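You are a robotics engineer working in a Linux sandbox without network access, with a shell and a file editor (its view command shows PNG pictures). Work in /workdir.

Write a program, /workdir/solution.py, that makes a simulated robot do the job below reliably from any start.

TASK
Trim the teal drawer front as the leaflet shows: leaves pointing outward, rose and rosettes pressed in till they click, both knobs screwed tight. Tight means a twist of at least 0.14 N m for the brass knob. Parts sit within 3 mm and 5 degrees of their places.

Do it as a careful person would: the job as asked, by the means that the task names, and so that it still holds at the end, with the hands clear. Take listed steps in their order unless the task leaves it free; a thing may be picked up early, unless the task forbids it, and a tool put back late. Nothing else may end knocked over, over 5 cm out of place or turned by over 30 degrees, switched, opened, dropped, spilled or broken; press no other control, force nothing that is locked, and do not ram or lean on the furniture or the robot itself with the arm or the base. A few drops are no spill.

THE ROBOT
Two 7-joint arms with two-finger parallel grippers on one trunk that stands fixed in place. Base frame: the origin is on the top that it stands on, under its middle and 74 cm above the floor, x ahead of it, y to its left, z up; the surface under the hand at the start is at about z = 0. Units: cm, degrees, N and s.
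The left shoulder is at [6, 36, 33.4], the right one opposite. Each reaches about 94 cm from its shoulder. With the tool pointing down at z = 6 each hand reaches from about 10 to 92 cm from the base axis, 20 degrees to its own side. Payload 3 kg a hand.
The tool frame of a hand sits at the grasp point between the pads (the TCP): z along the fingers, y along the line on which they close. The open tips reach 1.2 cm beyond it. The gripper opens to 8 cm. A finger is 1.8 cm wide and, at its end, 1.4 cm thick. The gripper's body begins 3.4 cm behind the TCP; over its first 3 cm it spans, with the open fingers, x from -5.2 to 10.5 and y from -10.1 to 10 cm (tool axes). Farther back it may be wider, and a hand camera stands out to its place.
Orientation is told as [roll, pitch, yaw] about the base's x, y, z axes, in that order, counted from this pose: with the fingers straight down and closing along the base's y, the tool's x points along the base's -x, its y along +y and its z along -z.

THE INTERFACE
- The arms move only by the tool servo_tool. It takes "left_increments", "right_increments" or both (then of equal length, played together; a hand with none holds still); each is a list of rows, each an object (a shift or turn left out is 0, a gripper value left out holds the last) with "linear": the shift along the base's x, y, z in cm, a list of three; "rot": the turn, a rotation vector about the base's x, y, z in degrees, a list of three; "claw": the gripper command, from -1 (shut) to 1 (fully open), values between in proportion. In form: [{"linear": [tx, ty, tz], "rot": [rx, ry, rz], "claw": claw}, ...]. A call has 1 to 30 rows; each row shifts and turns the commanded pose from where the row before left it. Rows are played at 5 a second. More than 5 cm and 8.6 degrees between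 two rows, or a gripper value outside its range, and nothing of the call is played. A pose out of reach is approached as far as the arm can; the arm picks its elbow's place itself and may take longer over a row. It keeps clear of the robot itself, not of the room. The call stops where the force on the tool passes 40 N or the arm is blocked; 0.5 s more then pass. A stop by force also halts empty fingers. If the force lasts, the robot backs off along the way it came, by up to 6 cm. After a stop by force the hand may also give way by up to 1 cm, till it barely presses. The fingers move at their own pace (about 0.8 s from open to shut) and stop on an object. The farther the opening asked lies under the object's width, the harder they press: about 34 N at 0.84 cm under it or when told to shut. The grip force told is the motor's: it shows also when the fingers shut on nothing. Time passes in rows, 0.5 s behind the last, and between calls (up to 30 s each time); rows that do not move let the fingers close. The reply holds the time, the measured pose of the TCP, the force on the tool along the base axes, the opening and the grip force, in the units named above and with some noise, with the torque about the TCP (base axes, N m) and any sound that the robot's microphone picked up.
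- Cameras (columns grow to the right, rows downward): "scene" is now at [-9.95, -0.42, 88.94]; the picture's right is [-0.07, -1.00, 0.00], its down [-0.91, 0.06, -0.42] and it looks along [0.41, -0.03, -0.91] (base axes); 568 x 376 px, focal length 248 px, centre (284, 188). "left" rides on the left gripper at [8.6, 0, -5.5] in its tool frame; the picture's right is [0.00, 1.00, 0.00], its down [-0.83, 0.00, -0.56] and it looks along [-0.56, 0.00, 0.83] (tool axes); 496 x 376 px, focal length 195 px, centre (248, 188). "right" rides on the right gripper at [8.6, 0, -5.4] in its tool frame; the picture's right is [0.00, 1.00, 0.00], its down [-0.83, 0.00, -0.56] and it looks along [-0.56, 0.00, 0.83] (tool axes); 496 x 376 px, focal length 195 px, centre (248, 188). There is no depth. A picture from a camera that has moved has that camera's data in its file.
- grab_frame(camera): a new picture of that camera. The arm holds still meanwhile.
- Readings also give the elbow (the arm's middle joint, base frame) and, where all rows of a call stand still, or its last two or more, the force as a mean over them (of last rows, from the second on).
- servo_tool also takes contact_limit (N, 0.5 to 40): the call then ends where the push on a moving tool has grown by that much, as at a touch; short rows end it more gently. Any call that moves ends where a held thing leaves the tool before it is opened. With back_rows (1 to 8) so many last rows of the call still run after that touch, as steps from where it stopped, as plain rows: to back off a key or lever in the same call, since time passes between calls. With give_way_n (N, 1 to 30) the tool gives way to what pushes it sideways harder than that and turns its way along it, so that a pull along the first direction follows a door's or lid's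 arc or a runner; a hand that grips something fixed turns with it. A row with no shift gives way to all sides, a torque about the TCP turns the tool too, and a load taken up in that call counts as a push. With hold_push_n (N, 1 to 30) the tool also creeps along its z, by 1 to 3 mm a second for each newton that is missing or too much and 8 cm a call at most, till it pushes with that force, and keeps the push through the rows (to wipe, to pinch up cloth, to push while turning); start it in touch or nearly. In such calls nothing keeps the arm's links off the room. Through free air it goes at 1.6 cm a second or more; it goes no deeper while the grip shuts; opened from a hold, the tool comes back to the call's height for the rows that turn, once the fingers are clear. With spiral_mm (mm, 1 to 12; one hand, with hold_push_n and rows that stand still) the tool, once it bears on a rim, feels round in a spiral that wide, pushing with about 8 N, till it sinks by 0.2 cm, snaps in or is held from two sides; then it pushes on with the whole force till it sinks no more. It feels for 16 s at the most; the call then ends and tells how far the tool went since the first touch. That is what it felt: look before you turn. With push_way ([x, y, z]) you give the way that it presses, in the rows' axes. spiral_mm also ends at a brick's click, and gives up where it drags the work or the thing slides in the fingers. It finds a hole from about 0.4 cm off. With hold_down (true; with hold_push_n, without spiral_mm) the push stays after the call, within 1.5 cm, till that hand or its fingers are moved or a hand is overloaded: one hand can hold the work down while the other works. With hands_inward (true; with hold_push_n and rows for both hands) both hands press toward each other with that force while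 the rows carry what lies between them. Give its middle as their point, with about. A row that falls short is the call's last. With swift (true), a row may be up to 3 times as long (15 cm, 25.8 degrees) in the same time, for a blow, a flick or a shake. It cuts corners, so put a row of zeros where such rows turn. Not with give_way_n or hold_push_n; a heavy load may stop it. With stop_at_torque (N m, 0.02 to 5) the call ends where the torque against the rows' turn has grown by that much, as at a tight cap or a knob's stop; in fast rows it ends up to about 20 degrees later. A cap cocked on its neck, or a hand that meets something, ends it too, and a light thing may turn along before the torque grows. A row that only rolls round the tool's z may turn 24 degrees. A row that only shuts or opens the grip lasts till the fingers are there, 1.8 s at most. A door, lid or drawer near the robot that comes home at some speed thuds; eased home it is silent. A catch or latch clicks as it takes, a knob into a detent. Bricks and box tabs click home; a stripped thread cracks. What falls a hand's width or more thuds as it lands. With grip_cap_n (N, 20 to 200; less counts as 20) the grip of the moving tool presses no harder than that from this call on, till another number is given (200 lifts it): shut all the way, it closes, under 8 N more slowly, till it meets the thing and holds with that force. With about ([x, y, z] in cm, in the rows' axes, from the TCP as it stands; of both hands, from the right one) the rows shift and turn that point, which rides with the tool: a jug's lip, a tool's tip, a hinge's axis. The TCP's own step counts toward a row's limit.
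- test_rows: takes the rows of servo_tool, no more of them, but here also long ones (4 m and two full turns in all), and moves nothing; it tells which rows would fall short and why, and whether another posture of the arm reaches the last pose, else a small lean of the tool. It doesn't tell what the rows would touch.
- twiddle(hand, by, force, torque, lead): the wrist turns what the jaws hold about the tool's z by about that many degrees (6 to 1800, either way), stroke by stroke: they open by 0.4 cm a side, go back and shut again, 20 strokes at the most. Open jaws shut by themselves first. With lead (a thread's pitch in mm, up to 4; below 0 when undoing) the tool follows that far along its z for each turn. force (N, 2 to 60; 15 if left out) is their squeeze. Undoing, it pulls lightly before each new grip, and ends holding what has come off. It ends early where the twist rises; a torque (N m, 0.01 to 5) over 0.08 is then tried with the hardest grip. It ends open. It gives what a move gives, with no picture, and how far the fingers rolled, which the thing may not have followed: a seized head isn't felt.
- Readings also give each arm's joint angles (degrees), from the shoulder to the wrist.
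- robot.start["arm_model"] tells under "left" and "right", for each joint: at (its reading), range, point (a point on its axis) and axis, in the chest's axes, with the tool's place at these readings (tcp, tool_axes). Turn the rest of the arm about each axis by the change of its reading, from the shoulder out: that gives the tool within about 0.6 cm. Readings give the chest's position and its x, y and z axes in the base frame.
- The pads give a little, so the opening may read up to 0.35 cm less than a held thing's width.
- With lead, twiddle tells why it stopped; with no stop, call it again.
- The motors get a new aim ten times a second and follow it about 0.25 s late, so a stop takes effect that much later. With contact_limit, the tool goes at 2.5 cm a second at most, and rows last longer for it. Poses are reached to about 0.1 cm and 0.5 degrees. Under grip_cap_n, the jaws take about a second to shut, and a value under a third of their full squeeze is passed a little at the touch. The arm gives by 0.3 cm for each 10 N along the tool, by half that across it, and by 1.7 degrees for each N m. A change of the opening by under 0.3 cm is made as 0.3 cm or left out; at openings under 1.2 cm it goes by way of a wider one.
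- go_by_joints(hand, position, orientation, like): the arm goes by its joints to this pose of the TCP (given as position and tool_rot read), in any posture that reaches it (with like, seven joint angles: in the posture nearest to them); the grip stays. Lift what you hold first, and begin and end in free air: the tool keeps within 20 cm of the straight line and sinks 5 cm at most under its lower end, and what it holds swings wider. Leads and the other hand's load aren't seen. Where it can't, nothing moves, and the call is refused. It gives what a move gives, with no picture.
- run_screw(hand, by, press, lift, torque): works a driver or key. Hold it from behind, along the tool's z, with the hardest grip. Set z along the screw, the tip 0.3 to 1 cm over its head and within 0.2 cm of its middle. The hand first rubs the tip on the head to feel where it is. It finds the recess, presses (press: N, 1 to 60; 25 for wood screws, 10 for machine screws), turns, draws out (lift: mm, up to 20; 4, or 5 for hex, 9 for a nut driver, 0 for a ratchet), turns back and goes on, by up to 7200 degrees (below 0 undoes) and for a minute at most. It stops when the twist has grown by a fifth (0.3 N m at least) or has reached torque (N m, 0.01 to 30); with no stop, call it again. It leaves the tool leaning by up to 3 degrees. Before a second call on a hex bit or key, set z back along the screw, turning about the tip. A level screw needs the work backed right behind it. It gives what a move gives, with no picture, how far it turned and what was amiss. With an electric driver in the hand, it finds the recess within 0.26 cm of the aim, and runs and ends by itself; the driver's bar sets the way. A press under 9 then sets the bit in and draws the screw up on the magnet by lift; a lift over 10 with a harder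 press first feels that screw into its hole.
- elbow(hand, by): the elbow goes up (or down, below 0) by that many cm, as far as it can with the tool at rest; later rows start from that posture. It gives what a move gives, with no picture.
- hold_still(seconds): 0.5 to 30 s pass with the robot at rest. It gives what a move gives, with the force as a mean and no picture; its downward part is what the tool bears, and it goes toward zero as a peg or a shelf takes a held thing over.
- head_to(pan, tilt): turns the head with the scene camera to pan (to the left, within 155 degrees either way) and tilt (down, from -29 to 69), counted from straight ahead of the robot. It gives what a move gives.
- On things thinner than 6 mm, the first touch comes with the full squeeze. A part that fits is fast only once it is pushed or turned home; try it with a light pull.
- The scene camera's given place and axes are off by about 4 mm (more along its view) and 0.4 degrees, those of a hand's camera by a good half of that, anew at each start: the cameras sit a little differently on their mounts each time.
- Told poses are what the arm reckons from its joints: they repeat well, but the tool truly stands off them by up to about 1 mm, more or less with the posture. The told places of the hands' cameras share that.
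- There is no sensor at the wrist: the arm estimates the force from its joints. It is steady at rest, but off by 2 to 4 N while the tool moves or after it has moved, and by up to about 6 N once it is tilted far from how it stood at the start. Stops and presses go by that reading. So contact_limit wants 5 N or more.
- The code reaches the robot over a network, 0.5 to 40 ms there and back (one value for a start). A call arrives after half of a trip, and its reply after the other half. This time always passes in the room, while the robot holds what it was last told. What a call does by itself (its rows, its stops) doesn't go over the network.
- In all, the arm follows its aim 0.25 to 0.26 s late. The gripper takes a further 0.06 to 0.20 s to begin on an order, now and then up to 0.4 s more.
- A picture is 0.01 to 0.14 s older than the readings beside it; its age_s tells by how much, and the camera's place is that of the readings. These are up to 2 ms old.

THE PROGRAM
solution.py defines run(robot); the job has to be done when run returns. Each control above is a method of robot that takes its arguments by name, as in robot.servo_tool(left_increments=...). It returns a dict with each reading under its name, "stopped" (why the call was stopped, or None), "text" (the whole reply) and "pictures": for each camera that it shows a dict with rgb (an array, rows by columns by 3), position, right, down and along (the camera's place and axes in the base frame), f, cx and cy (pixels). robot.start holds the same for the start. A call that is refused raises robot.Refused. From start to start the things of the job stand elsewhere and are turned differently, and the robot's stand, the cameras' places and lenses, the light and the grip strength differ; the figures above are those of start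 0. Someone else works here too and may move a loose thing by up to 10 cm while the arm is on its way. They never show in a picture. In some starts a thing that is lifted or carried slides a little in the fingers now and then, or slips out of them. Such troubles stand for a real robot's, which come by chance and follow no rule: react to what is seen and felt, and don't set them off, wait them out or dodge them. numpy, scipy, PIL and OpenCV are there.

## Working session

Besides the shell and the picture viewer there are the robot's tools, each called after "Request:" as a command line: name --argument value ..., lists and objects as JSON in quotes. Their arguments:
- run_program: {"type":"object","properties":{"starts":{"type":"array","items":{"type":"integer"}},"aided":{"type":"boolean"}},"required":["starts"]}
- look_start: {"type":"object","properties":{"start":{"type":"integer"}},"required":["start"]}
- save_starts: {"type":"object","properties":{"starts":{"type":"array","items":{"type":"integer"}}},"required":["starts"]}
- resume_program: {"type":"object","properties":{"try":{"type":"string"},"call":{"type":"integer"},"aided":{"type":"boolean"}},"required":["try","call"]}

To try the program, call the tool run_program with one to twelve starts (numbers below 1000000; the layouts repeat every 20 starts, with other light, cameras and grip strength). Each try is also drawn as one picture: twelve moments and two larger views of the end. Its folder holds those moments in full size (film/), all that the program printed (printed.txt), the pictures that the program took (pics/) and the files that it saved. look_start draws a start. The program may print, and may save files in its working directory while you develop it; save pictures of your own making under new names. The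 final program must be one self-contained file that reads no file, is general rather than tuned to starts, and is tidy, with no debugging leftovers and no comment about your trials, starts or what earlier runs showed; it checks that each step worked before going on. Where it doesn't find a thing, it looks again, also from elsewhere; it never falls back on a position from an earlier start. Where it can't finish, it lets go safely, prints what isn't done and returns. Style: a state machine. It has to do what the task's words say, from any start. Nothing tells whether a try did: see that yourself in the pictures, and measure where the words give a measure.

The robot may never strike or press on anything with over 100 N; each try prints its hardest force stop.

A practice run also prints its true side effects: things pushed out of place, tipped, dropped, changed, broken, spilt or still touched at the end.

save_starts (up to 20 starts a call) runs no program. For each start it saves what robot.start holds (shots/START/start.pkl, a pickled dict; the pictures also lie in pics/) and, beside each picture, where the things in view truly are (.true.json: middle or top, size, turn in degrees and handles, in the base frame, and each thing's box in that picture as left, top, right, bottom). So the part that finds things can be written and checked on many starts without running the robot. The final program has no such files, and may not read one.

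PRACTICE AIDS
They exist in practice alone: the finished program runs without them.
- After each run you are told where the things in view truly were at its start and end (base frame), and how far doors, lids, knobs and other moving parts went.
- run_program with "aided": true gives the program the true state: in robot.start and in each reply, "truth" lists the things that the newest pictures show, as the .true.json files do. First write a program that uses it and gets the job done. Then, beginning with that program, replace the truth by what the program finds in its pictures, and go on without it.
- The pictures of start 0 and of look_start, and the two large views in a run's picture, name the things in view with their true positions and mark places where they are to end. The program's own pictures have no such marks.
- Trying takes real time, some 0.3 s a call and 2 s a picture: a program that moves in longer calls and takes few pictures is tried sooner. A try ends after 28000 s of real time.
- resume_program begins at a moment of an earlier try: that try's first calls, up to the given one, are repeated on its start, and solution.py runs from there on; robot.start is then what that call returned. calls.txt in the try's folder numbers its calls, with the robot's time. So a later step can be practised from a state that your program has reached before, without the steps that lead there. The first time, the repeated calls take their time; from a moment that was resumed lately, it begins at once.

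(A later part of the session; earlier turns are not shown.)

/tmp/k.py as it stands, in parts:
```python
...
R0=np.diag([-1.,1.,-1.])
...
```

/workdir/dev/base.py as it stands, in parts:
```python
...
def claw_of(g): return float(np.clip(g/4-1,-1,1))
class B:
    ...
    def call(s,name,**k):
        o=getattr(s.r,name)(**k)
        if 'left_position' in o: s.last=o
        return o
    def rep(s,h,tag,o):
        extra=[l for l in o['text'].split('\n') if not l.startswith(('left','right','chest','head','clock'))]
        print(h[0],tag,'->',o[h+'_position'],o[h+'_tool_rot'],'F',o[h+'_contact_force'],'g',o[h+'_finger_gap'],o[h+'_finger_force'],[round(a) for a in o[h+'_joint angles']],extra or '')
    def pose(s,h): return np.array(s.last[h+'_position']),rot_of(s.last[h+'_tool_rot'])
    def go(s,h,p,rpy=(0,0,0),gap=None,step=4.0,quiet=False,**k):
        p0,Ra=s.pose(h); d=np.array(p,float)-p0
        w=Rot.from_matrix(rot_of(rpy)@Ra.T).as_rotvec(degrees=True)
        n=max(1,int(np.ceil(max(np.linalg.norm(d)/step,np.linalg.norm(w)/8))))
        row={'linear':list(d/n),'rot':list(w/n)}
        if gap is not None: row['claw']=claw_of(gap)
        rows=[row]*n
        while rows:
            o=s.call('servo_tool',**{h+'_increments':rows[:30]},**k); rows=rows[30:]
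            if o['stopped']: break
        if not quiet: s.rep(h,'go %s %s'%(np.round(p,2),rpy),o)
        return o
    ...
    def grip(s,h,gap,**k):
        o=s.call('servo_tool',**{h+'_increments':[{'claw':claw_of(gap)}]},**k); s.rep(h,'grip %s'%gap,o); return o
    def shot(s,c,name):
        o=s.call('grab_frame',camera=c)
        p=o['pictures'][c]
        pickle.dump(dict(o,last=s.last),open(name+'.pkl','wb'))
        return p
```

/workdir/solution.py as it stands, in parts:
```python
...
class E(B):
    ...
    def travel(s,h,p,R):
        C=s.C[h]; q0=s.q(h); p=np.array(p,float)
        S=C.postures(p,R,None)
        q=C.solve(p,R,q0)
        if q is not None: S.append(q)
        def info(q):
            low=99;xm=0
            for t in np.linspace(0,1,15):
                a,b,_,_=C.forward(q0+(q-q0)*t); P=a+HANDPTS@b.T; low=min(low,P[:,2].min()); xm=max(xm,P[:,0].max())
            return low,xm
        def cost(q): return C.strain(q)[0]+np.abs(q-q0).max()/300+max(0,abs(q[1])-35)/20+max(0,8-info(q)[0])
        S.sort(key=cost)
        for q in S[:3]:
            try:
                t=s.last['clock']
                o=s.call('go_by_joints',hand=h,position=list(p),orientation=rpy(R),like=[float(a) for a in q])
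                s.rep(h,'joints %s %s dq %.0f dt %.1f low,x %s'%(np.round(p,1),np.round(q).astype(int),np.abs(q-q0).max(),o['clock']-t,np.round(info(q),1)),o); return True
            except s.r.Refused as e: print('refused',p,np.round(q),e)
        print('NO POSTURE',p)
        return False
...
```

```bash
cd /workdir; cat > dev/kin3.py <<'EOF'
# ---------------------------------------------------------------- arm model

def segment_distance(points, a, b):
    t = np.clip((points - a) @ (b - a) / ((b - a) @ (b - a)), 0, 1)
    return np.linalg.norm(points - a - t[:, None] * (b - a), axis=1)


class Chain:
    """Kinematics of one arm, for choosing postures and joint paths."""

    SOFT = np.array([12, 10, 12, 3, 5, 4, 10.0])

    def __init__(self, model, chest):
        self.at = np.array(model['at'], float)
        self.low, self.high = np.array(model['range'], float).T
        self.points = np.array(model['point']) + chest
        axes = np.array(model['axis'], float)
        self.axes = axes / np.linalg.norm(axes, axis=1)[:, None]
        self.cross = np.array([np.cross(np.eye(3), a) for a in self.axes])
        self.cross2 = self.cross @ self.cross
        self.tcp = np.array(model['tcp']) + chest
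        self.frame = Rot.from_matrix(np.array(model['tool_axes']).T).as_matrix()
        self.shoulder = self.points[0]

    def forward(self, q):
        a = np.radians(q - self.at)[:, None, None]
        turns = np.eye(3) + np.sin(a) * self.cross + (1 - np.cos(a)) * self.cross2
        R, t = np.eye(3), np.zeros(3)
        points, axes = np.empty((7, 3)), np.empty((7, 3))
        for i in range(7):
            points[i], axes[i] = R @ self.points[i] + t, R @ self.axes[i]
            R = R @ turns[i]
            t = points[i] - R @ self.points[i]
        return R @ self.tcp + t, R @ self.frame, points, axes

    def clearance(self, q):
        """Least gap between hand or forearm and the arm's own column, shoulder and upper arm."""
        p, R, joints, axes = self.forward(q)
        shoulder, upper, elbow, wrist = joints[[0, 2, 3, 4]]
        forearm = (elbow - wrist) / np.linalg.norm(elbow - wrist)
        balls = np.vstack([p + HAND_CORNERS @ R.T, p - np.outer([8, 16, 24], R[:, 2]),
                           wrist - 8.5 * axes[5] + np.outer([0, 7, 14], forearm),
                           wrist + 6 * axes[5]])
        radii = np.r_[np.full(len(HAND_CORNERS), 1.0), np.full(3, 5.5), np.full(4, 4.5)]
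        gaps = [segment_distance(balls, shoulder * [1, 1, 0], shoulder) - 7 - radii,
                segment_distance(balls, shoulder - 6.5 * axes[1], shoulder + 6.5 * axes[1]) - 6.5 - radii,
                segment_distance(balls, shoulder, upper) - 6 - radii,
                segment_distance(np.vstack([balls, elbow]), *MAST) - 12]
        return min(g.min() for g in gaps)

    def strain(self, q):
        """Cost of a posture: near joint ends, near itself, or with the elbow swung out."""
        ends = (np.exp((self.low - q) / self.SOFT) + np.exp((q - self.high) / self.SOFT)).sum()
        swung = 1e-5 * q[2] ** 2 + (q[1] * np.sin(np.radians(q[2])) / 45) ** 2
        return 3 * ends + swung + np.exp(min(5, (1 - self.clearance(q)) / 1.5))

    def solve(self, p, R, seed, relax=0):
        """Joint angles near seed for a tool pose, eased along the self-motion; None if out of reach."""
        q = np.clip(np.array(seed, float), self.low + 1, self.high - 1)
        stride = 6.0
        for _ in range(40 + 3 * relax):
            pq, Rq, joints, axes = self.forward(q)
            J = np.vstack([np.cross(axes, pq - joints).T, 20 * axes.T])
            error = np.r_[p - pq, 20 * Rot.from_matrix(R @ Rq.T).as_rotvec()]
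            size = np.linalg.norm(error)
            step = np.degrees(J.T @ np.linalg.solve(J @ J.T + (0.01 + 0.3 * size) * np.eye(6), error))
            step /= max(1, np.abs(step).max() / 15)
            if size < 0.3 and relax and stride > 1:
                relax -= 1
                free = np.linalg.svd(J)[2][6] * stride
                best = min((0, 1, -1), key=lambda s: self.strain(q + step + s * free))
                step += best * free
                stride *= 1 if best else 0.5
            elif size < 0.01:
                return q
            q = np.clip(q + step, self.low + 0.5, self.high - 0.5)
        return None

    def follow(self, q, p, R):
        """Postures along a straight tool move from posture q; None if it falls short."""
        start = self.forward(q)[0]
        path = [q]
        for t in np.linspace(0, 1, int(np.linalg.norm(p - start) / 1.2) + 2)[1:]:
            path.append(self.solve(start + t * (p - start), R, path[-1]))
            if path[-1] is None:
                return None
        return path

    def stations(self, hover, work, R):
        """(cost, posture) at hover, best first, for an arm that is to servo on to work."""
        offset = work - self.shoulder
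        bearing = np.degrees(np.arctan2(offset[1], offset[0])) * self.axes[0][2]
        found = []
        for lean, twist, roll, bend in ((10, 0, 0, 25), (15, -45, -145, -20), (15, 45, 145, -20)):
            seed = np.array([bearing - twist, lean, twist, 155, roll, bend, 0.0])
            spin = Rot.from_matrix(R @ self.forward(seed)[1].T).as_rotvec(degrees=True)
            seed[6] = (spin @ self.forward(seed)[3][6] - self.low[6] + 16) % 360 + self.low[6] - 16
            q = self.solve((hover + work) / 2, R, seed, relax=25)
            if q is None or (abs(q[4]) > 90 and q[1] < 0):
                continue
            up, down = self.follow(q, hover, R), self.follow(q, work, R)
            if up and down:
                found.append((max(self.strain(s) for s in up + down), up[-1]))
        return sorted(found, key=lambda f: f[0])
EOF
cat > dev/consts.py <<'EOF'
HAND_CORNERS = np.array([[0, 0, 1.2], [10.5, 2.5, -3.4], [10.5, -2.5, -3.4], [10.5, 0, -8], [-5.2, 0, -5],
                         [2.5, 10, -3.4], [-2.5, 10, -3.4], [2.5, -10, -3.4], [-2.5, -10, -3.4],
                         [0, 10, -9], [0, -10, -9]])
MAST = np.array([[0.0, 0, 0], [-8, 0, 90]])
def lean(yaw,tilt=0):
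    return Rot.from_euler('ZY',[yaw,-tilt],degrees=True).as_matrix()@R0
EOF
cat dev/base.py dev/consts.py dev/kin3.py > /tmp/k.py; cat >> /tmp/k.py <<'EOF'
import time
np.set_printoptions(precision=0,suppress=True,linewidth=150)
s=pickle.load(open('shots/0/start.pkl','rb'))
C={h:Chain(s['arm_model'][h],np.array([0,0,33.4])) for h in ('left','right')}
print(lean(180,15).round(2).tolist())
for q in C['right'].follow(np.array([84,14,-90,160,-144,-24,51.]),np.array([28,-33.5,7]),lean(90)): print(q)
for h,p,opts in [('right',(20.5,-35.5),((180,15),(180,20),(180,25))),('right',(20.5,-45.5),((150,0),(150,15))),('right',(20.5,-26.5),((-150,15),(180,15))),('right',(25.5,-35.5),((180,0),(180,15))),('right',(28,-33.5),((120,0),(-120,0))),('right',(33,-26.5),((180,0),(-120,0))),('right',(35.5,-33.5),((180,0),(90,0))),('right',(20,-17.5),((180,0),(180,15))),('right',(32,7.5),((180,15),)),('left',(26.5,31),((0,0),(180,0))),('left',(35.4,26),((0,0),(180,0)))]:
  for y,t in opts:
    t0=time.time(); R=lean(y,t); w=np.array([*p,4.2]); S=C[h].stations(np.array([*p,11.]),w,R)
    print(h,p,y,t,'%.2fs'%(time.time()-t0))
    for c,q in S[:2]:
        e=C[h].follow(q,w,R)
        print('    %.2f'%c,q,'%.1f'%C[h].clearance(q),e and e[-1],e and '%.1f'%C[h].clearance(e[-1]))
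EOF
python3 /tmp/k.py
```

```text
[[0.97, -0.0, -0.26], [-0.0, -1.0, 0.0], [-0.26, -0.0, -0.97]]
[  84.   14.  -90.  160. -144.  -24.   51.]
[  76.   14.  -82.  160. -142.  -22.   48.]
[  68.   14.  -75.  161. -138.  -20.   43.]
[  61.   14.  -69.  162. -134.  -19.   38.]
[  54.   15.  -62.  163. -129.  -17.   32.]
right (20.5, -35.5) 180 15 0.05s
    4.00 [  60.   11.  -65.  162. -162.  -30.  -22.] 2.8 [  31.   24.  -41.  162. -138.  -20.  -51.] 2.8
    4.24 [-59.  11.  66. 162. 163. -30.  24.] 2.8 [-29.  24.  42. 162. 139. -19.  53.] 2.8
right (20.5, -35.5) 180 20 0.04s
right (20.5, -35.5) 180 25 0.04s
right (20.5, -45.5) 150 0 0.03s
right (20.5, -45.5) 150 15 0.04s
    4.28 [  20.   14.  -58.  157. -161.  -32.  -26.] 5.6 [  -2.   26.  -40.  156. -143.  -23.  -48.] 5.6
    4.31 [-81.  13.  54. 157. 161. -32.  21.] 5.6 [-61.  25.  38. 156. 142. -23.  43.] 5.6
right (20.5, -26.5) -150 15 0.04s
    4.29 [-20.  14.  58. 157. 161. -32.  26.] 5.6 [  2.  26.  40. 156. 143. -23.  48.] 5.6
    4.30 [  81.   13.  -54.  157. -161.  -32.  -21.] 5.6 [  61.   25.  -38.  156. -142.  -23.  -43.] 5.6
right (20.5, -26.5) 180 15 0.04s
    3.12 [-42.  20.  74. 158. 158. -31.  53.] 4.6 [-15.  28.  49. 158. 142. -21.  71.] 4.7
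    3.15 [  55.    9.  -36.  158. -160.  -31.    0.] 5.0 [  39.   22.  -25.  158. -141.  -21.  -24.] 5.0
right (25.5, -35.5) 180 0 0.04s
    3.91 [-98.   6. 106. 162. 164. -20.  23.] 1.2 [  8.  11.  15. 168. 125.  -3.  77.] 1.5
    3.92 [ 101.    6. -105.  162. -164.  -20.  -20.] 1.2 [  -5.   11.  -15.  168. -125.   -3.  -74.] 6.3
right (25.5, -35.5) 180 15 0.04s
right (28, -33.5) 120 0 0.05s
    1.55 [  78.    8.  -79.  158. -159.  -22.   40.] 4.1 [  18.   14.  -29.  163. -122.   -8.   -8.] 4.1
right (28, -33.5) -120 0 0.04s
    1.54 [  78.    8.  -79.  158. -159.  -22.  -80.] 4.2 [  18.   14.  -29.  163. -122.   -8. -128.] 5.2
    3.07 [-61.   6.  73. 158. 164. -21. -32.] 4.4 [ -5.  14.  28. 163. 125.  -8.  17.] 2.4
right (33, -26.5) 180 0 0.05s
    1.16 [-24.  14.  50. 146. 155. -27.  48.] 11.2 [ -2.  23.  31. 148. 137. -17.  69.] 9.6
    1.21 [  62.   14.  -49.  146. -155.  -26.   -9.] 12.8 [  40.   23.  -31.  147. -138.  -17.  -30.] 15.5
right (33, -26.5) -120 0 0.05s
    1.21 [  62.   14.  -49.  146. -155.  -26.  -69.] 12.8 [  40.   23.  -31.  147. -138.  -17.  -90.] 13.1
    1.21 [-23.  14.  49. 146. 155. -26. -12.] 11.3 [ -1.  23.  31. 147. 138. -17.   8.] 9.8
right (35.5, -33.5) 180 0 0.03s
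    1.24 [  46.   16.  -48.  145. -154.  -27.  -24.] 13.8 [  26.   24.  -31.  146. -138.  -18.  -43.] 16.4
    1.25 [-37.  16.  49. 145. 154. -27.  34.] 11.9 [-17.  24.  31. 146. 138. -18.  53.] 10.6
right (35.5, -33.5) 90 0 0.05s
    1.26 [  46.   16.  -49.  145. -154.  -27.   66.] 11.5 [  26.   24.  -31.  146. -138.  -18.   47.] 11.5
    2.51 [ -40.  -17.   58.  172.   41.   22. -113.] 1.8 [-33.  12.  22. 167. -60.   5. -42.] 7.7
right (20, -17.5) 180 0 0.04s
    1.59 [ 116.    8.  -69.  156. -159.  -22.   27.] 5.8 [  68.   16.  -31.  160. -127.  -10.  -15.] 6.3
right (20, -17.5) 180 15 0.04s
    3.95 [-17.  25.  67. 149. 159. -32.  69.] 7.1 [  1.  32.  49. 148. 147. -24.  80.] 7.1
right (32, 7.5) 180 15 0.03s
    0.01 [  56.   18.    0.  129.   19.   42. -139.] 18.0 [  56.   28.    2.  128.   21.   35. -142.] 17.3
left (26.5, 31) 0 0 0.05s
    3.40 [ -65.    6.   85.  159.  164.  -21. -145.] 2.3 [  8.  12.  24. 165. 122.  -6. -90.] 2.3
left (26.5, 31) 180 0 0.03s
    3.27 [-65.   6.  85. 159. 164. -21.  35.] 2.9 [  8.  12.  24. 165. 122.  -6.  90.] 8.1
    3.27 [  93.    6.  -85.  159. -164.  -21.   -8.] 2.9 [  19.   12.  -24.  165. -122.   -6.  -62.] 1.4
left (35.4, 26) 0 0 0.03s
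    1.44 [ -21.   18.   47.  142.  153.  -29. -131.] 12.3 [  -4.   26.   32.  143.  138.  -20. -114.] 12.3
    1.61 [ 24.  -9.  -7. 172.  -4.  17.  21.] 7.9 [ 22.  10.  -1. 169.   9.   1.  12.] 10.4
left (35.4, 26) 180 0 0.04s
    1.44 [  59.   18.  -47.  142. -153.  -29.  -12.] 12.9 [  41.   26.  -32.  143. -138.  -20.  -28.] 11.8
    1.44 [-21.  18.  47. 142. 153. -29.  49.] 15.4 [ -4.  26.  32. 143. 138. -20.  66.] 17.7
```

```bash
cd /workdir; cat > dev/exp.py <<'EOF'
def rpy(R): return [float(a) for a in Rot.from_matrix(R@R0).as_euler('xyz',degrees=True)]
HANDPTS=np.vstack([HAND_CORNERS,[[0,0,2.4]]])
class E(B):
    def __init__(s,robot):
        super().__init__(robot)
        s.C={h:Chain(robot.start['arm_model'][h],np.array([0,0,33.4])) for h in ('left','right')}
    def q(s,h): return np.array(s.last[h+'_joint angles'])
    def route(s,h,q0,q1):
        C=s.C[h]; best=None
        for k,d in enumerate(([0,0],[0,-8],[0,-16],[-8,-16],[-8,-28])):
            dq=np.zeros(7); dq[[1,3]]=d
            way=[q0,q1] if k==0 else [q0,q0+dq+(q1-q0)*.15,q1+dq-(q1-q0)*.15,q1]
            Q=np.vstack([np.linspace(a,b,int(np.abs(b-a).max()/8)+2) for a,b in zip(way,way[1:])])
            H=np.array([p+HANDPTS@R.T for p,R,_,_ in map(C.forward,Q)]); cl=np.array([C.clearance(q) for q in Q])
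            low=H[...,2].min(1); 
            bad=max(0,min(7.5,low[0],low[-1])-.3-low.min())+max(0,min(2,cl[0],cl[-1])-.3-cl.min())+max(0,(H[...,0]-.6*H[...,2]).max()-48)
            if best is None or bad<best[0]: best=(bad,way,k)
            if bad==0: break
        return best
    def travel(s,h,hover,R,work=None):
        C=s.C[h]; q0=s.q(h); hover=np.array(hover,float); work=hover-[0,0,1] if work is None else np.array(work,float)
        opts=[]
        for c,q in C.stations(hover,work,R):
            bad,way,k=s.route(h,q0,q); opts.append((c+5*bad+np.abs(q-q0).max()/200+.1*k,bad,way,k,c))
        opts.sort(key=lambda o:o[0])
        if not opts: raise RuntimeError('no posture %s'%hover)
        _,bad,way,k,c=opts[0]; hops=[]
        for a,b in zip(way,way[1:]):
            n=1
            while True:
                T=np.linspace(0,1,8*n+1); P=np.array([C.forward(a+(b-a)*t)[0] for t in T])
                if np.linalg.norm(P-np.array([np.interp(T,T[::8],P[::8,i]) for i in range(3)]).T,axis=1).max()<8: break
                n+=1
            hops+=list(np.linspace(a,b,n+1)[1:])
        t=s.last['clock']
        for i,q in enumerate(hops):
            p,Rq=(hover,R) if i==len(hops)-1 else C.forward(q)[:2]
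            o=s.call('go_by_joints',hand=h,position=[float(a) for a in p],orientation=rpy(Rq),like=[float(a) for a in q])
            if np.abs(s.q(h)-q).max()>8: print('  posture differs',np.round(q),s.q(h))
        s.rep(h,'travel %s cost %.1f bad %.1f via %d hops %d dt %.1f'%(np.round(hover,1),c,bad,k,len(hops),o['clock']-t),o)
    def mv(s,h,p,R,**k): return s.go(h,p,np.round(rpy(R),2),**k)
    def fin(s,h,p,R,**k): s.mv(h,p,R,quiet=True,**k); return s.mv(h,p,R,quiet=k.get('q',False))
    def truth(s,h,name,near,tag):
        o=s.call('grab_frame',camera=h); pickle.dump(dict(o,last=s.last),open(tag+'.pkl','wb'))
        T=[t for t in o.get('truth',[]) if name in t['name']]
        if T:
            t=min(T,key=lambda t:np.linalg.norm(np.array(t['centre'][:2])-near[:2])); print('    TRUTH',t['centre'],t['yaw'],t['tilt'],t['foot_top_z'])
    def pick(s,h,xy,R,width,z,tag,hov=10.5):
        s.call('servo_tool',**{h+'_increments':[{'claw':claw_of(width+1.3)}]})
        s.travel(h,[*xy,hov],R,[*xy,z]); s.shot(h,tag+'_a')
        s.mv(h,[*xy,z+1.8],R,step=.8,quiet=True); s.shot(h,tag+'_b')
        s.mv(h,[*xy,z],R,step=.4,contact_limit=10,quiet=True); s.shot(h,tag+'_bb')
        s.grip(h,0); s.shot(h,tag+'_c')
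        s.mv(h,[*xy,z+1.5],R,step=.3,quiet=True)
        s.mv(h,[*xy,hov],R,step=.8,quiet=True); s.shot(h,tag+'_d')
    def over(s,h,P,R,z,tag,hov=10.5):
        s.travel(h,[*P,hov],R,[*P,z])
        s.mv(h,[*P,z+3.3],R,step=.8,quiet=True); s.shot(h,tag+'_e')
        s.mv(h,[*P,z+1.1],R,step=.5,quiet=True); s.mv(h,[*P,z+1.1],R,quiet=True); s.shot(h,tag+'_f')
EOF
cat dev/base.py dev/consts.py dev/kin3.py dev/exp.py > solution.py; cat >> solution.py <<'EOF'
def run(robot):
    b=E(robot); h='left'; F=np.array([26,-2.5])
    b.go('left',[45,35,30],quiet=True); b.go('right',[40,-48,27],quiet=True)
    def tries(h,P,R,z,ds):
        for d in ds:
            b.mv(h,[*(P+d),z+1.1],R,step=.5,quiet=True); b.mv(h,[*(P+d),z+1.1],R,quiet=True)
            o=b.mv(h,[*(P+d),z-.3],R,step=.1,contact_limit=6,quiet=True); print('   try',d,np.round(np.array(o[h+'_position'])-[*P,z],2),o[h+'_contact_force'],o[h+'_tool_rot'])
    def done(h,P,R,w,name,tag):
        b.grip(h,w+1.0); b.mv(h,[*P,10.5],R,step=.8,quiet=True); b.truth(h,name,P,tag+'_g')
    # leaf
    b.pick(h,(35.0,21),lean(180),2.3,4.05,'leaf1'); P=F+(0,5.2); R=lean(-90)
    b.over(h,P,R,4.65,'leaf1')
    tries(h,P,R,4.65,[(0,.1),(0,.2),(0,-.1),(0,-.2),(.1,0),(.2,0),(0,0)]); done(h,P,R,2.3,'leaf',"leaf1")
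    # long moulding
    b.pick(h,(28.5,31),lean(180),1.4,4.05,'long1'); P=F+(6,0); R=lean(-90)
    b.over(h,P,R,4.65,'long1')
    tries(h,P,R,4.65,[(0,.1),(0,.15),(0,.2),(.1,0),(.15,0),(0,0)]); done(h,P,R,1.4,'long',"long1")
    b.pick(h,(26.5,26),lean(180),1.4,4.05,'short1'); P=F+(-2,10); R=lean(0)
    b.over(h,P,R,4.65,'short1')
    tries(h,P,R,4.65,[(0,0)]); done(h,P,R,1.4,'short',"short1")
    b.travel('left',(40,48,27),lean(0))
    h='right'; R=lean(120)
    b.pick(h,(28,-33.5),R,4.6,4.1,'rose'); P=F
    b.over(h,P,R,4.7,'rose')
    tries(h,P,R,4.7,[(.2,0),(.15,0),(.1,0),(0,.1),(0,0)])
    for lim in (8,8,8): o=b.mv(h,[*P,4.0],R,step=.1,contact_limit=lim)
    done(h,P,R,4.6,'rose','rose')
    for xy,R,z,P,tag in [((28,-26.5),lean(180),4.1,F+(6,10),'ros1'),((20.5,-33.5),lean(190,14),4.25,F+(-6,-10),'ros2'),((20.5,-40.5),lean(165,14),4.25,F+(6,-10),'ros3')]:
        b.pick(h,xy,R,3,z,tag,hov=9.8); b.over(h,P,R,z+.6,tag)
        tries(h,P,R,z+.6,[(.25,0) if tag=='ros1' else (0,0)])
        o=b.call('servo_tool',right_increments=[{}]*5,hold_push_n=25,spiral_mm=4,push_way=[0,0,-1]); b.rep(h,'spiral',o)
        done(h,P,R,3,'rosette',tag)
EOF
cat > dev/pr.sh <<'EOF'
d=${1:-$(ls -d runs/*/ | tail -1)}; sed -e "s/the force on the tool changed by as much as was asked; the commanded pose now lies on the row's line, as far along as the tool got/TOUCH/; s/ (right hand)//; s/ (left hand)//; s/  */ /g" $d/printed.txt | cut -c1-${2:-600}
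EOF
```

```text
(no output)
```

Request:
run_program --starts '[0]' --aided true

```text
start 0: the program crashed; ended at 65 s after 58 calls; force stops 0; side effects: trim bar1 is still touched; picture: runs/008_start0/film.png
truly, at the start (base frame, cm): long beaded moulding middle [28.5, 36.0, 3.0], turned 0.0 degrees; long beaded moulding middle [28.5, 31.0, 3.0], turned 0.0 degrees; short beaded moulding middle [24.5, 26.0, 3.0], turned 0.0 degrees; short beaded moulding middle [24.5, 21.0, 3.0], turned 0.0 degrees; cast leaf middle [35.4, 26.0, 2.9], turned 0.0 degrees; cast leaf middle [35.4, 21.0, 2.9], turned 0.0 degrees; small cast rosette middle [20.5, -26.5, 3.3], turned -90.0 degrees; small cast rosette middle [20.5, -33.5, 3.3], turned -90.0 degrees; small cast rosette middle [28.0, -26.5, 3.3], turned -90.0 degrees; large cast rose middle [28.0, -33.5, 3.6], turned -90.0 degrees; brass knob middle [35.5, -26.5, 3.9], turned -90.0 degrees; brass knob middle [35.5, -33.5, 3.9], turned -90.0 degrees; drawer front leaflet middle [61.5, -2.8, 13.3], turned -90.0 degrees; trim carrying board middle [32.5, -2.5, 1.4], turned -90.0 degrees; drawer front middle [26.0, -2.5, 2.4], turned -90.0 degrees
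truly, at the end (base frame, cm): long beaded moulding middle [28.5, 36.0, 3.0], turned 0.0 degrees; long beaded moulding middle [28.5, 31.0, 9.4], turned 0.0 degrees; short beaded moulding middle [24.5, 26.0, 3.0], turned 0.0 degrees; short beaded moulding middle [24.5, 21.0, 3.0], turned 0.0 degrees; cast leaf middle [35.4, 26.0, 2.9], turned 0.0 degrees; cast leaf middle [26.0, 3.2, 4.3], turned 90.0 degrees; small cast rosette middle [20.5, -26.5, 3.3], turned -90.0 degrees; small cast rosette middle [20.5, -33.5, 3.3], turned -90.0 degrees; small cast rosette middle [28.0, -26.5, 3.3], turned -90.0 degrees; large cast rose middle [28.0, -33.5, 3.6], turned -90.0 degrees; brass knob middle [35.5, -26.5, 3.9], turned -90.0 degrees; brass knob middle [35.5, -33.5, 3.9], turned -90.0 degrees; drawer front middle [25.9, -2.4, 2.4], turned -90.0 degrees; trim carrying board middle [32.5, -2.5, 1.4], turned -90.0 degrees
l travel [35.  21.  10.5] cost 0.6 bad 0.0 via 0 hops 1 dt 4.3 -> [35.02, 21.0, 10.49] [0.1, 0.0, -180.0] F [-1.0, -0.8, -1.0] g 3.57 0.1 [35, -6, -9, 169, -3, 16, -151] 
l grip 0 -> [34.97, 20.99, 4.03] [-0.4, 0.0, -180.0] F [-0.2, 0.3, -0.1] g 2.24 33.6 [32, 11, -3, 167, 4, 2, -155] 
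  posture differs [ 55.   2.   4. 158.  -1.  19. -31.] [ 41.9   2.2  16.7 158.3  -1.5  19.6 -30.2]
l travel [26.   2.7 10.5] cost 0.1 bad 0.0 via 0 hops 1 dt 3.7 -> [25.99, 2.73, 10.55] [-0.1, -0.1, -90.2] F [-1.6, -0.9, -0.5] g 2.24 34.4 [42, 2, 17, 158, -2, 20, -30] 
   try (0, 0.1) [-0.04  0.05  0.76] [-1.6, 0.3, 0.3] [0.0, 0.2, -90.1]
   try (0, 0.2) [0.   0.18 0.77] [-1.4, -0.2, 0.4] [0.0, 0.2, -90.1]
   try (0, -0.1) [ 0.   -0.07  0.78] [-0.9, -1.2, -0.1] [0.0, 0.2, -90.1]
   try (0, -0.2) [ 0.07 -0.25 -0.01] [-1.1, -0.8, -0.2] [0.0, -0.1, -90.2]
   try (0.1, 0) [ 0.15 -0.01  0.76] [-1.2, 0.4, 0.8] [0.0, -0.1, -90.1]
   try (0.2, 0) [0.19 0.02 0.76] [-0.7, 0.5, 0.1] [0.0, -0.1, -89.6]
   try (0, 0) [-0.01  0.04  0.76] [0.5, -0.7, -0.1] [0.0, -0.1, -90.1]
l grip 3.3 -> [25.99, 2.74, 5.4] [0.0, -0.1, -90.1] F [0.6, -0.8, -0.2] g 3.33 0.0 [44, 13, 12, 157, -14, 11, -21] 
    TRUTH [26.0, 3.2, 4.3] 90.0 0 [3.3, 5.3]
l travel [28.5 31.  10.5] cost 1.3 bad 0.0 via 0 hops 2 dt 5.3 -> [28.48, 31.04, 10.43] [-0.3, 0.2, -180.0] F [0.3, -0.3, -0.8] g 2.73 0.0 [-45, 8, 66, 157, 157, -21, 41] 
l grip 0 -> [28.49, 31.05, 4.07] [-0.1, -0.1, 180.0] F [-0.3, -1.0, -0.3] g 1.29 34.6 [0, 16, 28, 160, 129, -10, 77] 
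Traceback (most recent call last):
  File "solution.py", line 222, in run
    b.over(h,P,R,4.65,'long1')
    ~~~~~~^^^^^^^^^^^^^^^^^^^^
  File "solution.py", line 204, in over
    s.travel(h,[*P,hov],R,[*P,z])
    ~~~~~~~~^^^^^^^^^^^^^^^^^^^^^
  File "solution.py", line 185, in travel
    o=s.call('go_by_joints',hand=h,position=[float(a) for a in p],orientation=rpy(Rq),like=[float(a) for a in q])
  File "solution.py", line 10, in call
    o=getattr(s.r,name)(**k)
Refused: it found no way there; nothing moved
```

```bash
cd /workdir; bash dev/pr.sh | head -62
```

```text
l travel [35. 21. 10.5] cost 0.6 bad 0.0 via 0 hops 1 dt 4.3 -> [35.02, 21.0, 10.49] [0.1, 0.0, -180.0] F [-1.0, -0.8, -1.0] g 3.57 0.1 [35, -6, -9, 169, -3, 16, -151] 
l grip 0 -> [34.97, 20.99, 4.03] [-0.4, 0.0, -180.0] F [-0.2, 0.3, -0.1] g 2.24 33.6 [32, 11, -3, 167, 4, 2, -155] 
 posture differs [ 55. 2. 4. 158. -1. 19. -31.] [ 41.9 2.2 16.7 158.3 -1.5 19.6 -30.2]
l travel [26. 2.7 10.5] cost 0.1 bad 0.0 via 0 hops 1 dt 3.7 -> [25.99, 2.73, 10.55] [-0.1, -0.1, -90.2] F [-1.6, -0.9, -0.5] g 2.24 34.4 [42, 2, 17, 158, -2, 20, -30] 
 try (0, 0.1) [-0.04 0.05 0.76] [-1.6, 0.3, 0.3] [0.0, 0.2, -90.1]
 try (0, 0.2) [0. 0.18 0.77] [-1.4, -0.2, 0.4] [0.0, 0.2, -90.1]
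 try (0, -0.1) [ 0. -0.07 0.78] [-0.9, -1.2, -0.1] [0.0, 0.2, -90.1]
 try (0, -0.2) [ 0.07 -0.25 -0.01] [-1.1, -0.8, -0.2] [0.0, -0.1, -90.2]
 try (0.1, 0) [ 0.15 -0.01 0.76] [-1.2, 0.4, 0.8] [0.0, -0.1, -90.1]
 try (0.2, 0) [0.19 0.02 0.76] [-0.7, 0.5, 0.1] [0.0, -0.1, -89.6]
 try (0, 0) [-0.01 0.04 0.76] [0.5, -0.7, -0.1] [0.0, -0.1, -90.1]
l grip 3.3 -> [25.99, 2.74, 5.4] [0.0, -0.1, -90.1] F [0.6, -0.8, -0.2] g 3.33 0.0 [44, 13, 12, 157, -14, 11, -21] 
 TRUTH [26.0, 3.2, 4.3] 90.0 0 [3.3, 5.3]
l travel [28.5 31. 10.5] cost 1.3 bad 0.0 via 0 hops 2 dt 5.3 -> [28.48, 31.04, 10.43] [-0.3, 0.2, -180.0] F [0.3, -0.3, -0.8] g 2.73 0.0 [-45, 8, 66, 157, 157, -21, 41] 
l grip 0 -> [28.49, 31.05, 4.07] [-0.1, -0.1, 180.0] F [-0.3, -1.0, -0.3] g 1.29 34.6 [0, 16, 28, 160, 129, -10, 77] 
Traceback (most recent call last):
 File "solution.py", line 222, in run
 b.over(h,P,R,4.65,'long1')
 ~~~~~~^^^^^^^^^^^^^^^^^^^^
 File "solution.py", line 204, in over
 s.travel(h,[*P,hov],R,[*P,z])
 ~~~~~~~~^^^^^^^^^^^^^^^^^^^^^
 File "solution.py", line 185, in travel
 o=s.call('go_by_joints',hand=h,position=[float(a) for a in p],orientation=rpy(Rq),like=[float(a) for a in q])
 File "solution.py", line 10, in call
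 o=getattr(s.r,name)(**k)
Refused: it found no way there; nothing moved
```

```bash
cd /workdir; ls; ls dev runs v; cat dev/base.py; cat dev/consts.py
```

```text
dev
pics
runs
shots
solution.py
start0
v
dev:
base.py
consts.py
exp.py
kin.py
kin2.py
kin3.py
pr.sh
show.py
t1.py

runs:
002_start2
003_start7
004_start7
005_start0
006_start0
007_start0
008_start0

v:
a.png
b.png
c.png
scenes0.png
scenes1.png
import numpy as np, cv2, pickle
from scipy.spatial.transform import Rotation as Rot
R0=np.diag([-1.,1.,-1.])
def rot_of(rpy): return Rot.from_euler('xyz',rpy,degrees=True).as_matrix()@R0
def claw_of(g): return float(np.clip(g/4-1,-1,1))
class B:
    def __init__(s,robot):
        s.r=robot; s.last=robot.start; s.n=0
    def call(s,name,**k):
        o=getattr(s.r,name)(**k)
        if 'left_position' in o: s.last=o
        return o
    def rep(s,h,tag,o):
        extra=[l for l in o['text'].split('\n') if not l.startswith(('left','right','chest','head','clock'))]
        print(h[0],tag,'->',o[h+'_position'],o[h+'_tool_rot'],'F',o[h+'_contact_force'],'g',o[h+'_finger_gap'],o[h+'_finger_force'],[round(a) for a in o[h+'_joint angles']],extra or '')
    def pose(s,h): return np.array(s.last[h+'_position']),rot_of(s.last[h+'_tool_rot'])
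    def go(s,h,p,rpy=(0,0,0),gap=None,step=4.0,quiet=False,**k):
        p0,Ra=s.pose(h); d=np.array(p,float)-p0
        w=Rot.from_matrix(rot_of(rpy)@Ra.T).as_rotvec(degrees=True)
        n=max(1,int(np.ceil(max(np.linalg.norm(d)/step,np.linalg.norm(w)/8))))
        row={'linear':list(d/n),'rot':list(w/n)}
        if gap is not None: row['claw']=claw_of(gap)
        rows=[row]*n
        while rows:
            o=s.call('servo_tool',**{h+'_increments':rows[:30]},**k); rows=rows[30:]
            if o['stopped']: break
        if not quiet: s.rep(h,'go %s %s'%(np.round(p,2),rpy),o)
        return o
    def fine(s,h,p,rpy=(0,0,0),gap=None):
        s.go(h,p,rpy,gap,quiet=True); return s.go(h,p,rpy)
    def grip(s,h,gap,**k):
        o=s.call('servo_tool',**{h+'_increments':[{'claw':claw_of(gap)}]},**k); s.rep(h,'grip %s'%gap,o); return o
    def shot(s,c,name):
        o=s.call('grab_frame',camera=c)
        p=o['pictures'][c]
        pickle.dump(dict(o,last=s.last),open(name+'.pkl','wb'))
        return p
HAND_CORNERS = np.array([[0, 0, 1.2], [10.5, 2.5, -3.4], [10.5, -2.5, -3.4], [10.5, 0, -8], [-5.2, 0, -5],
                         [2.5, 10, -3.4], [-2.5, 10, -3.4], [2.5, -10, -3.4], [-2.5, -10, -3.4],
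                         [0, 10, -9], [0, -10, -9]])
MAST = np.array([[0.0, 0, 0], [-8, 0, 90]])
def lean(yaw,tilt=0):
    return Rot.from_euler('ZY',[yaw,-tilt],degrees=True).as_matrix()@R0
```

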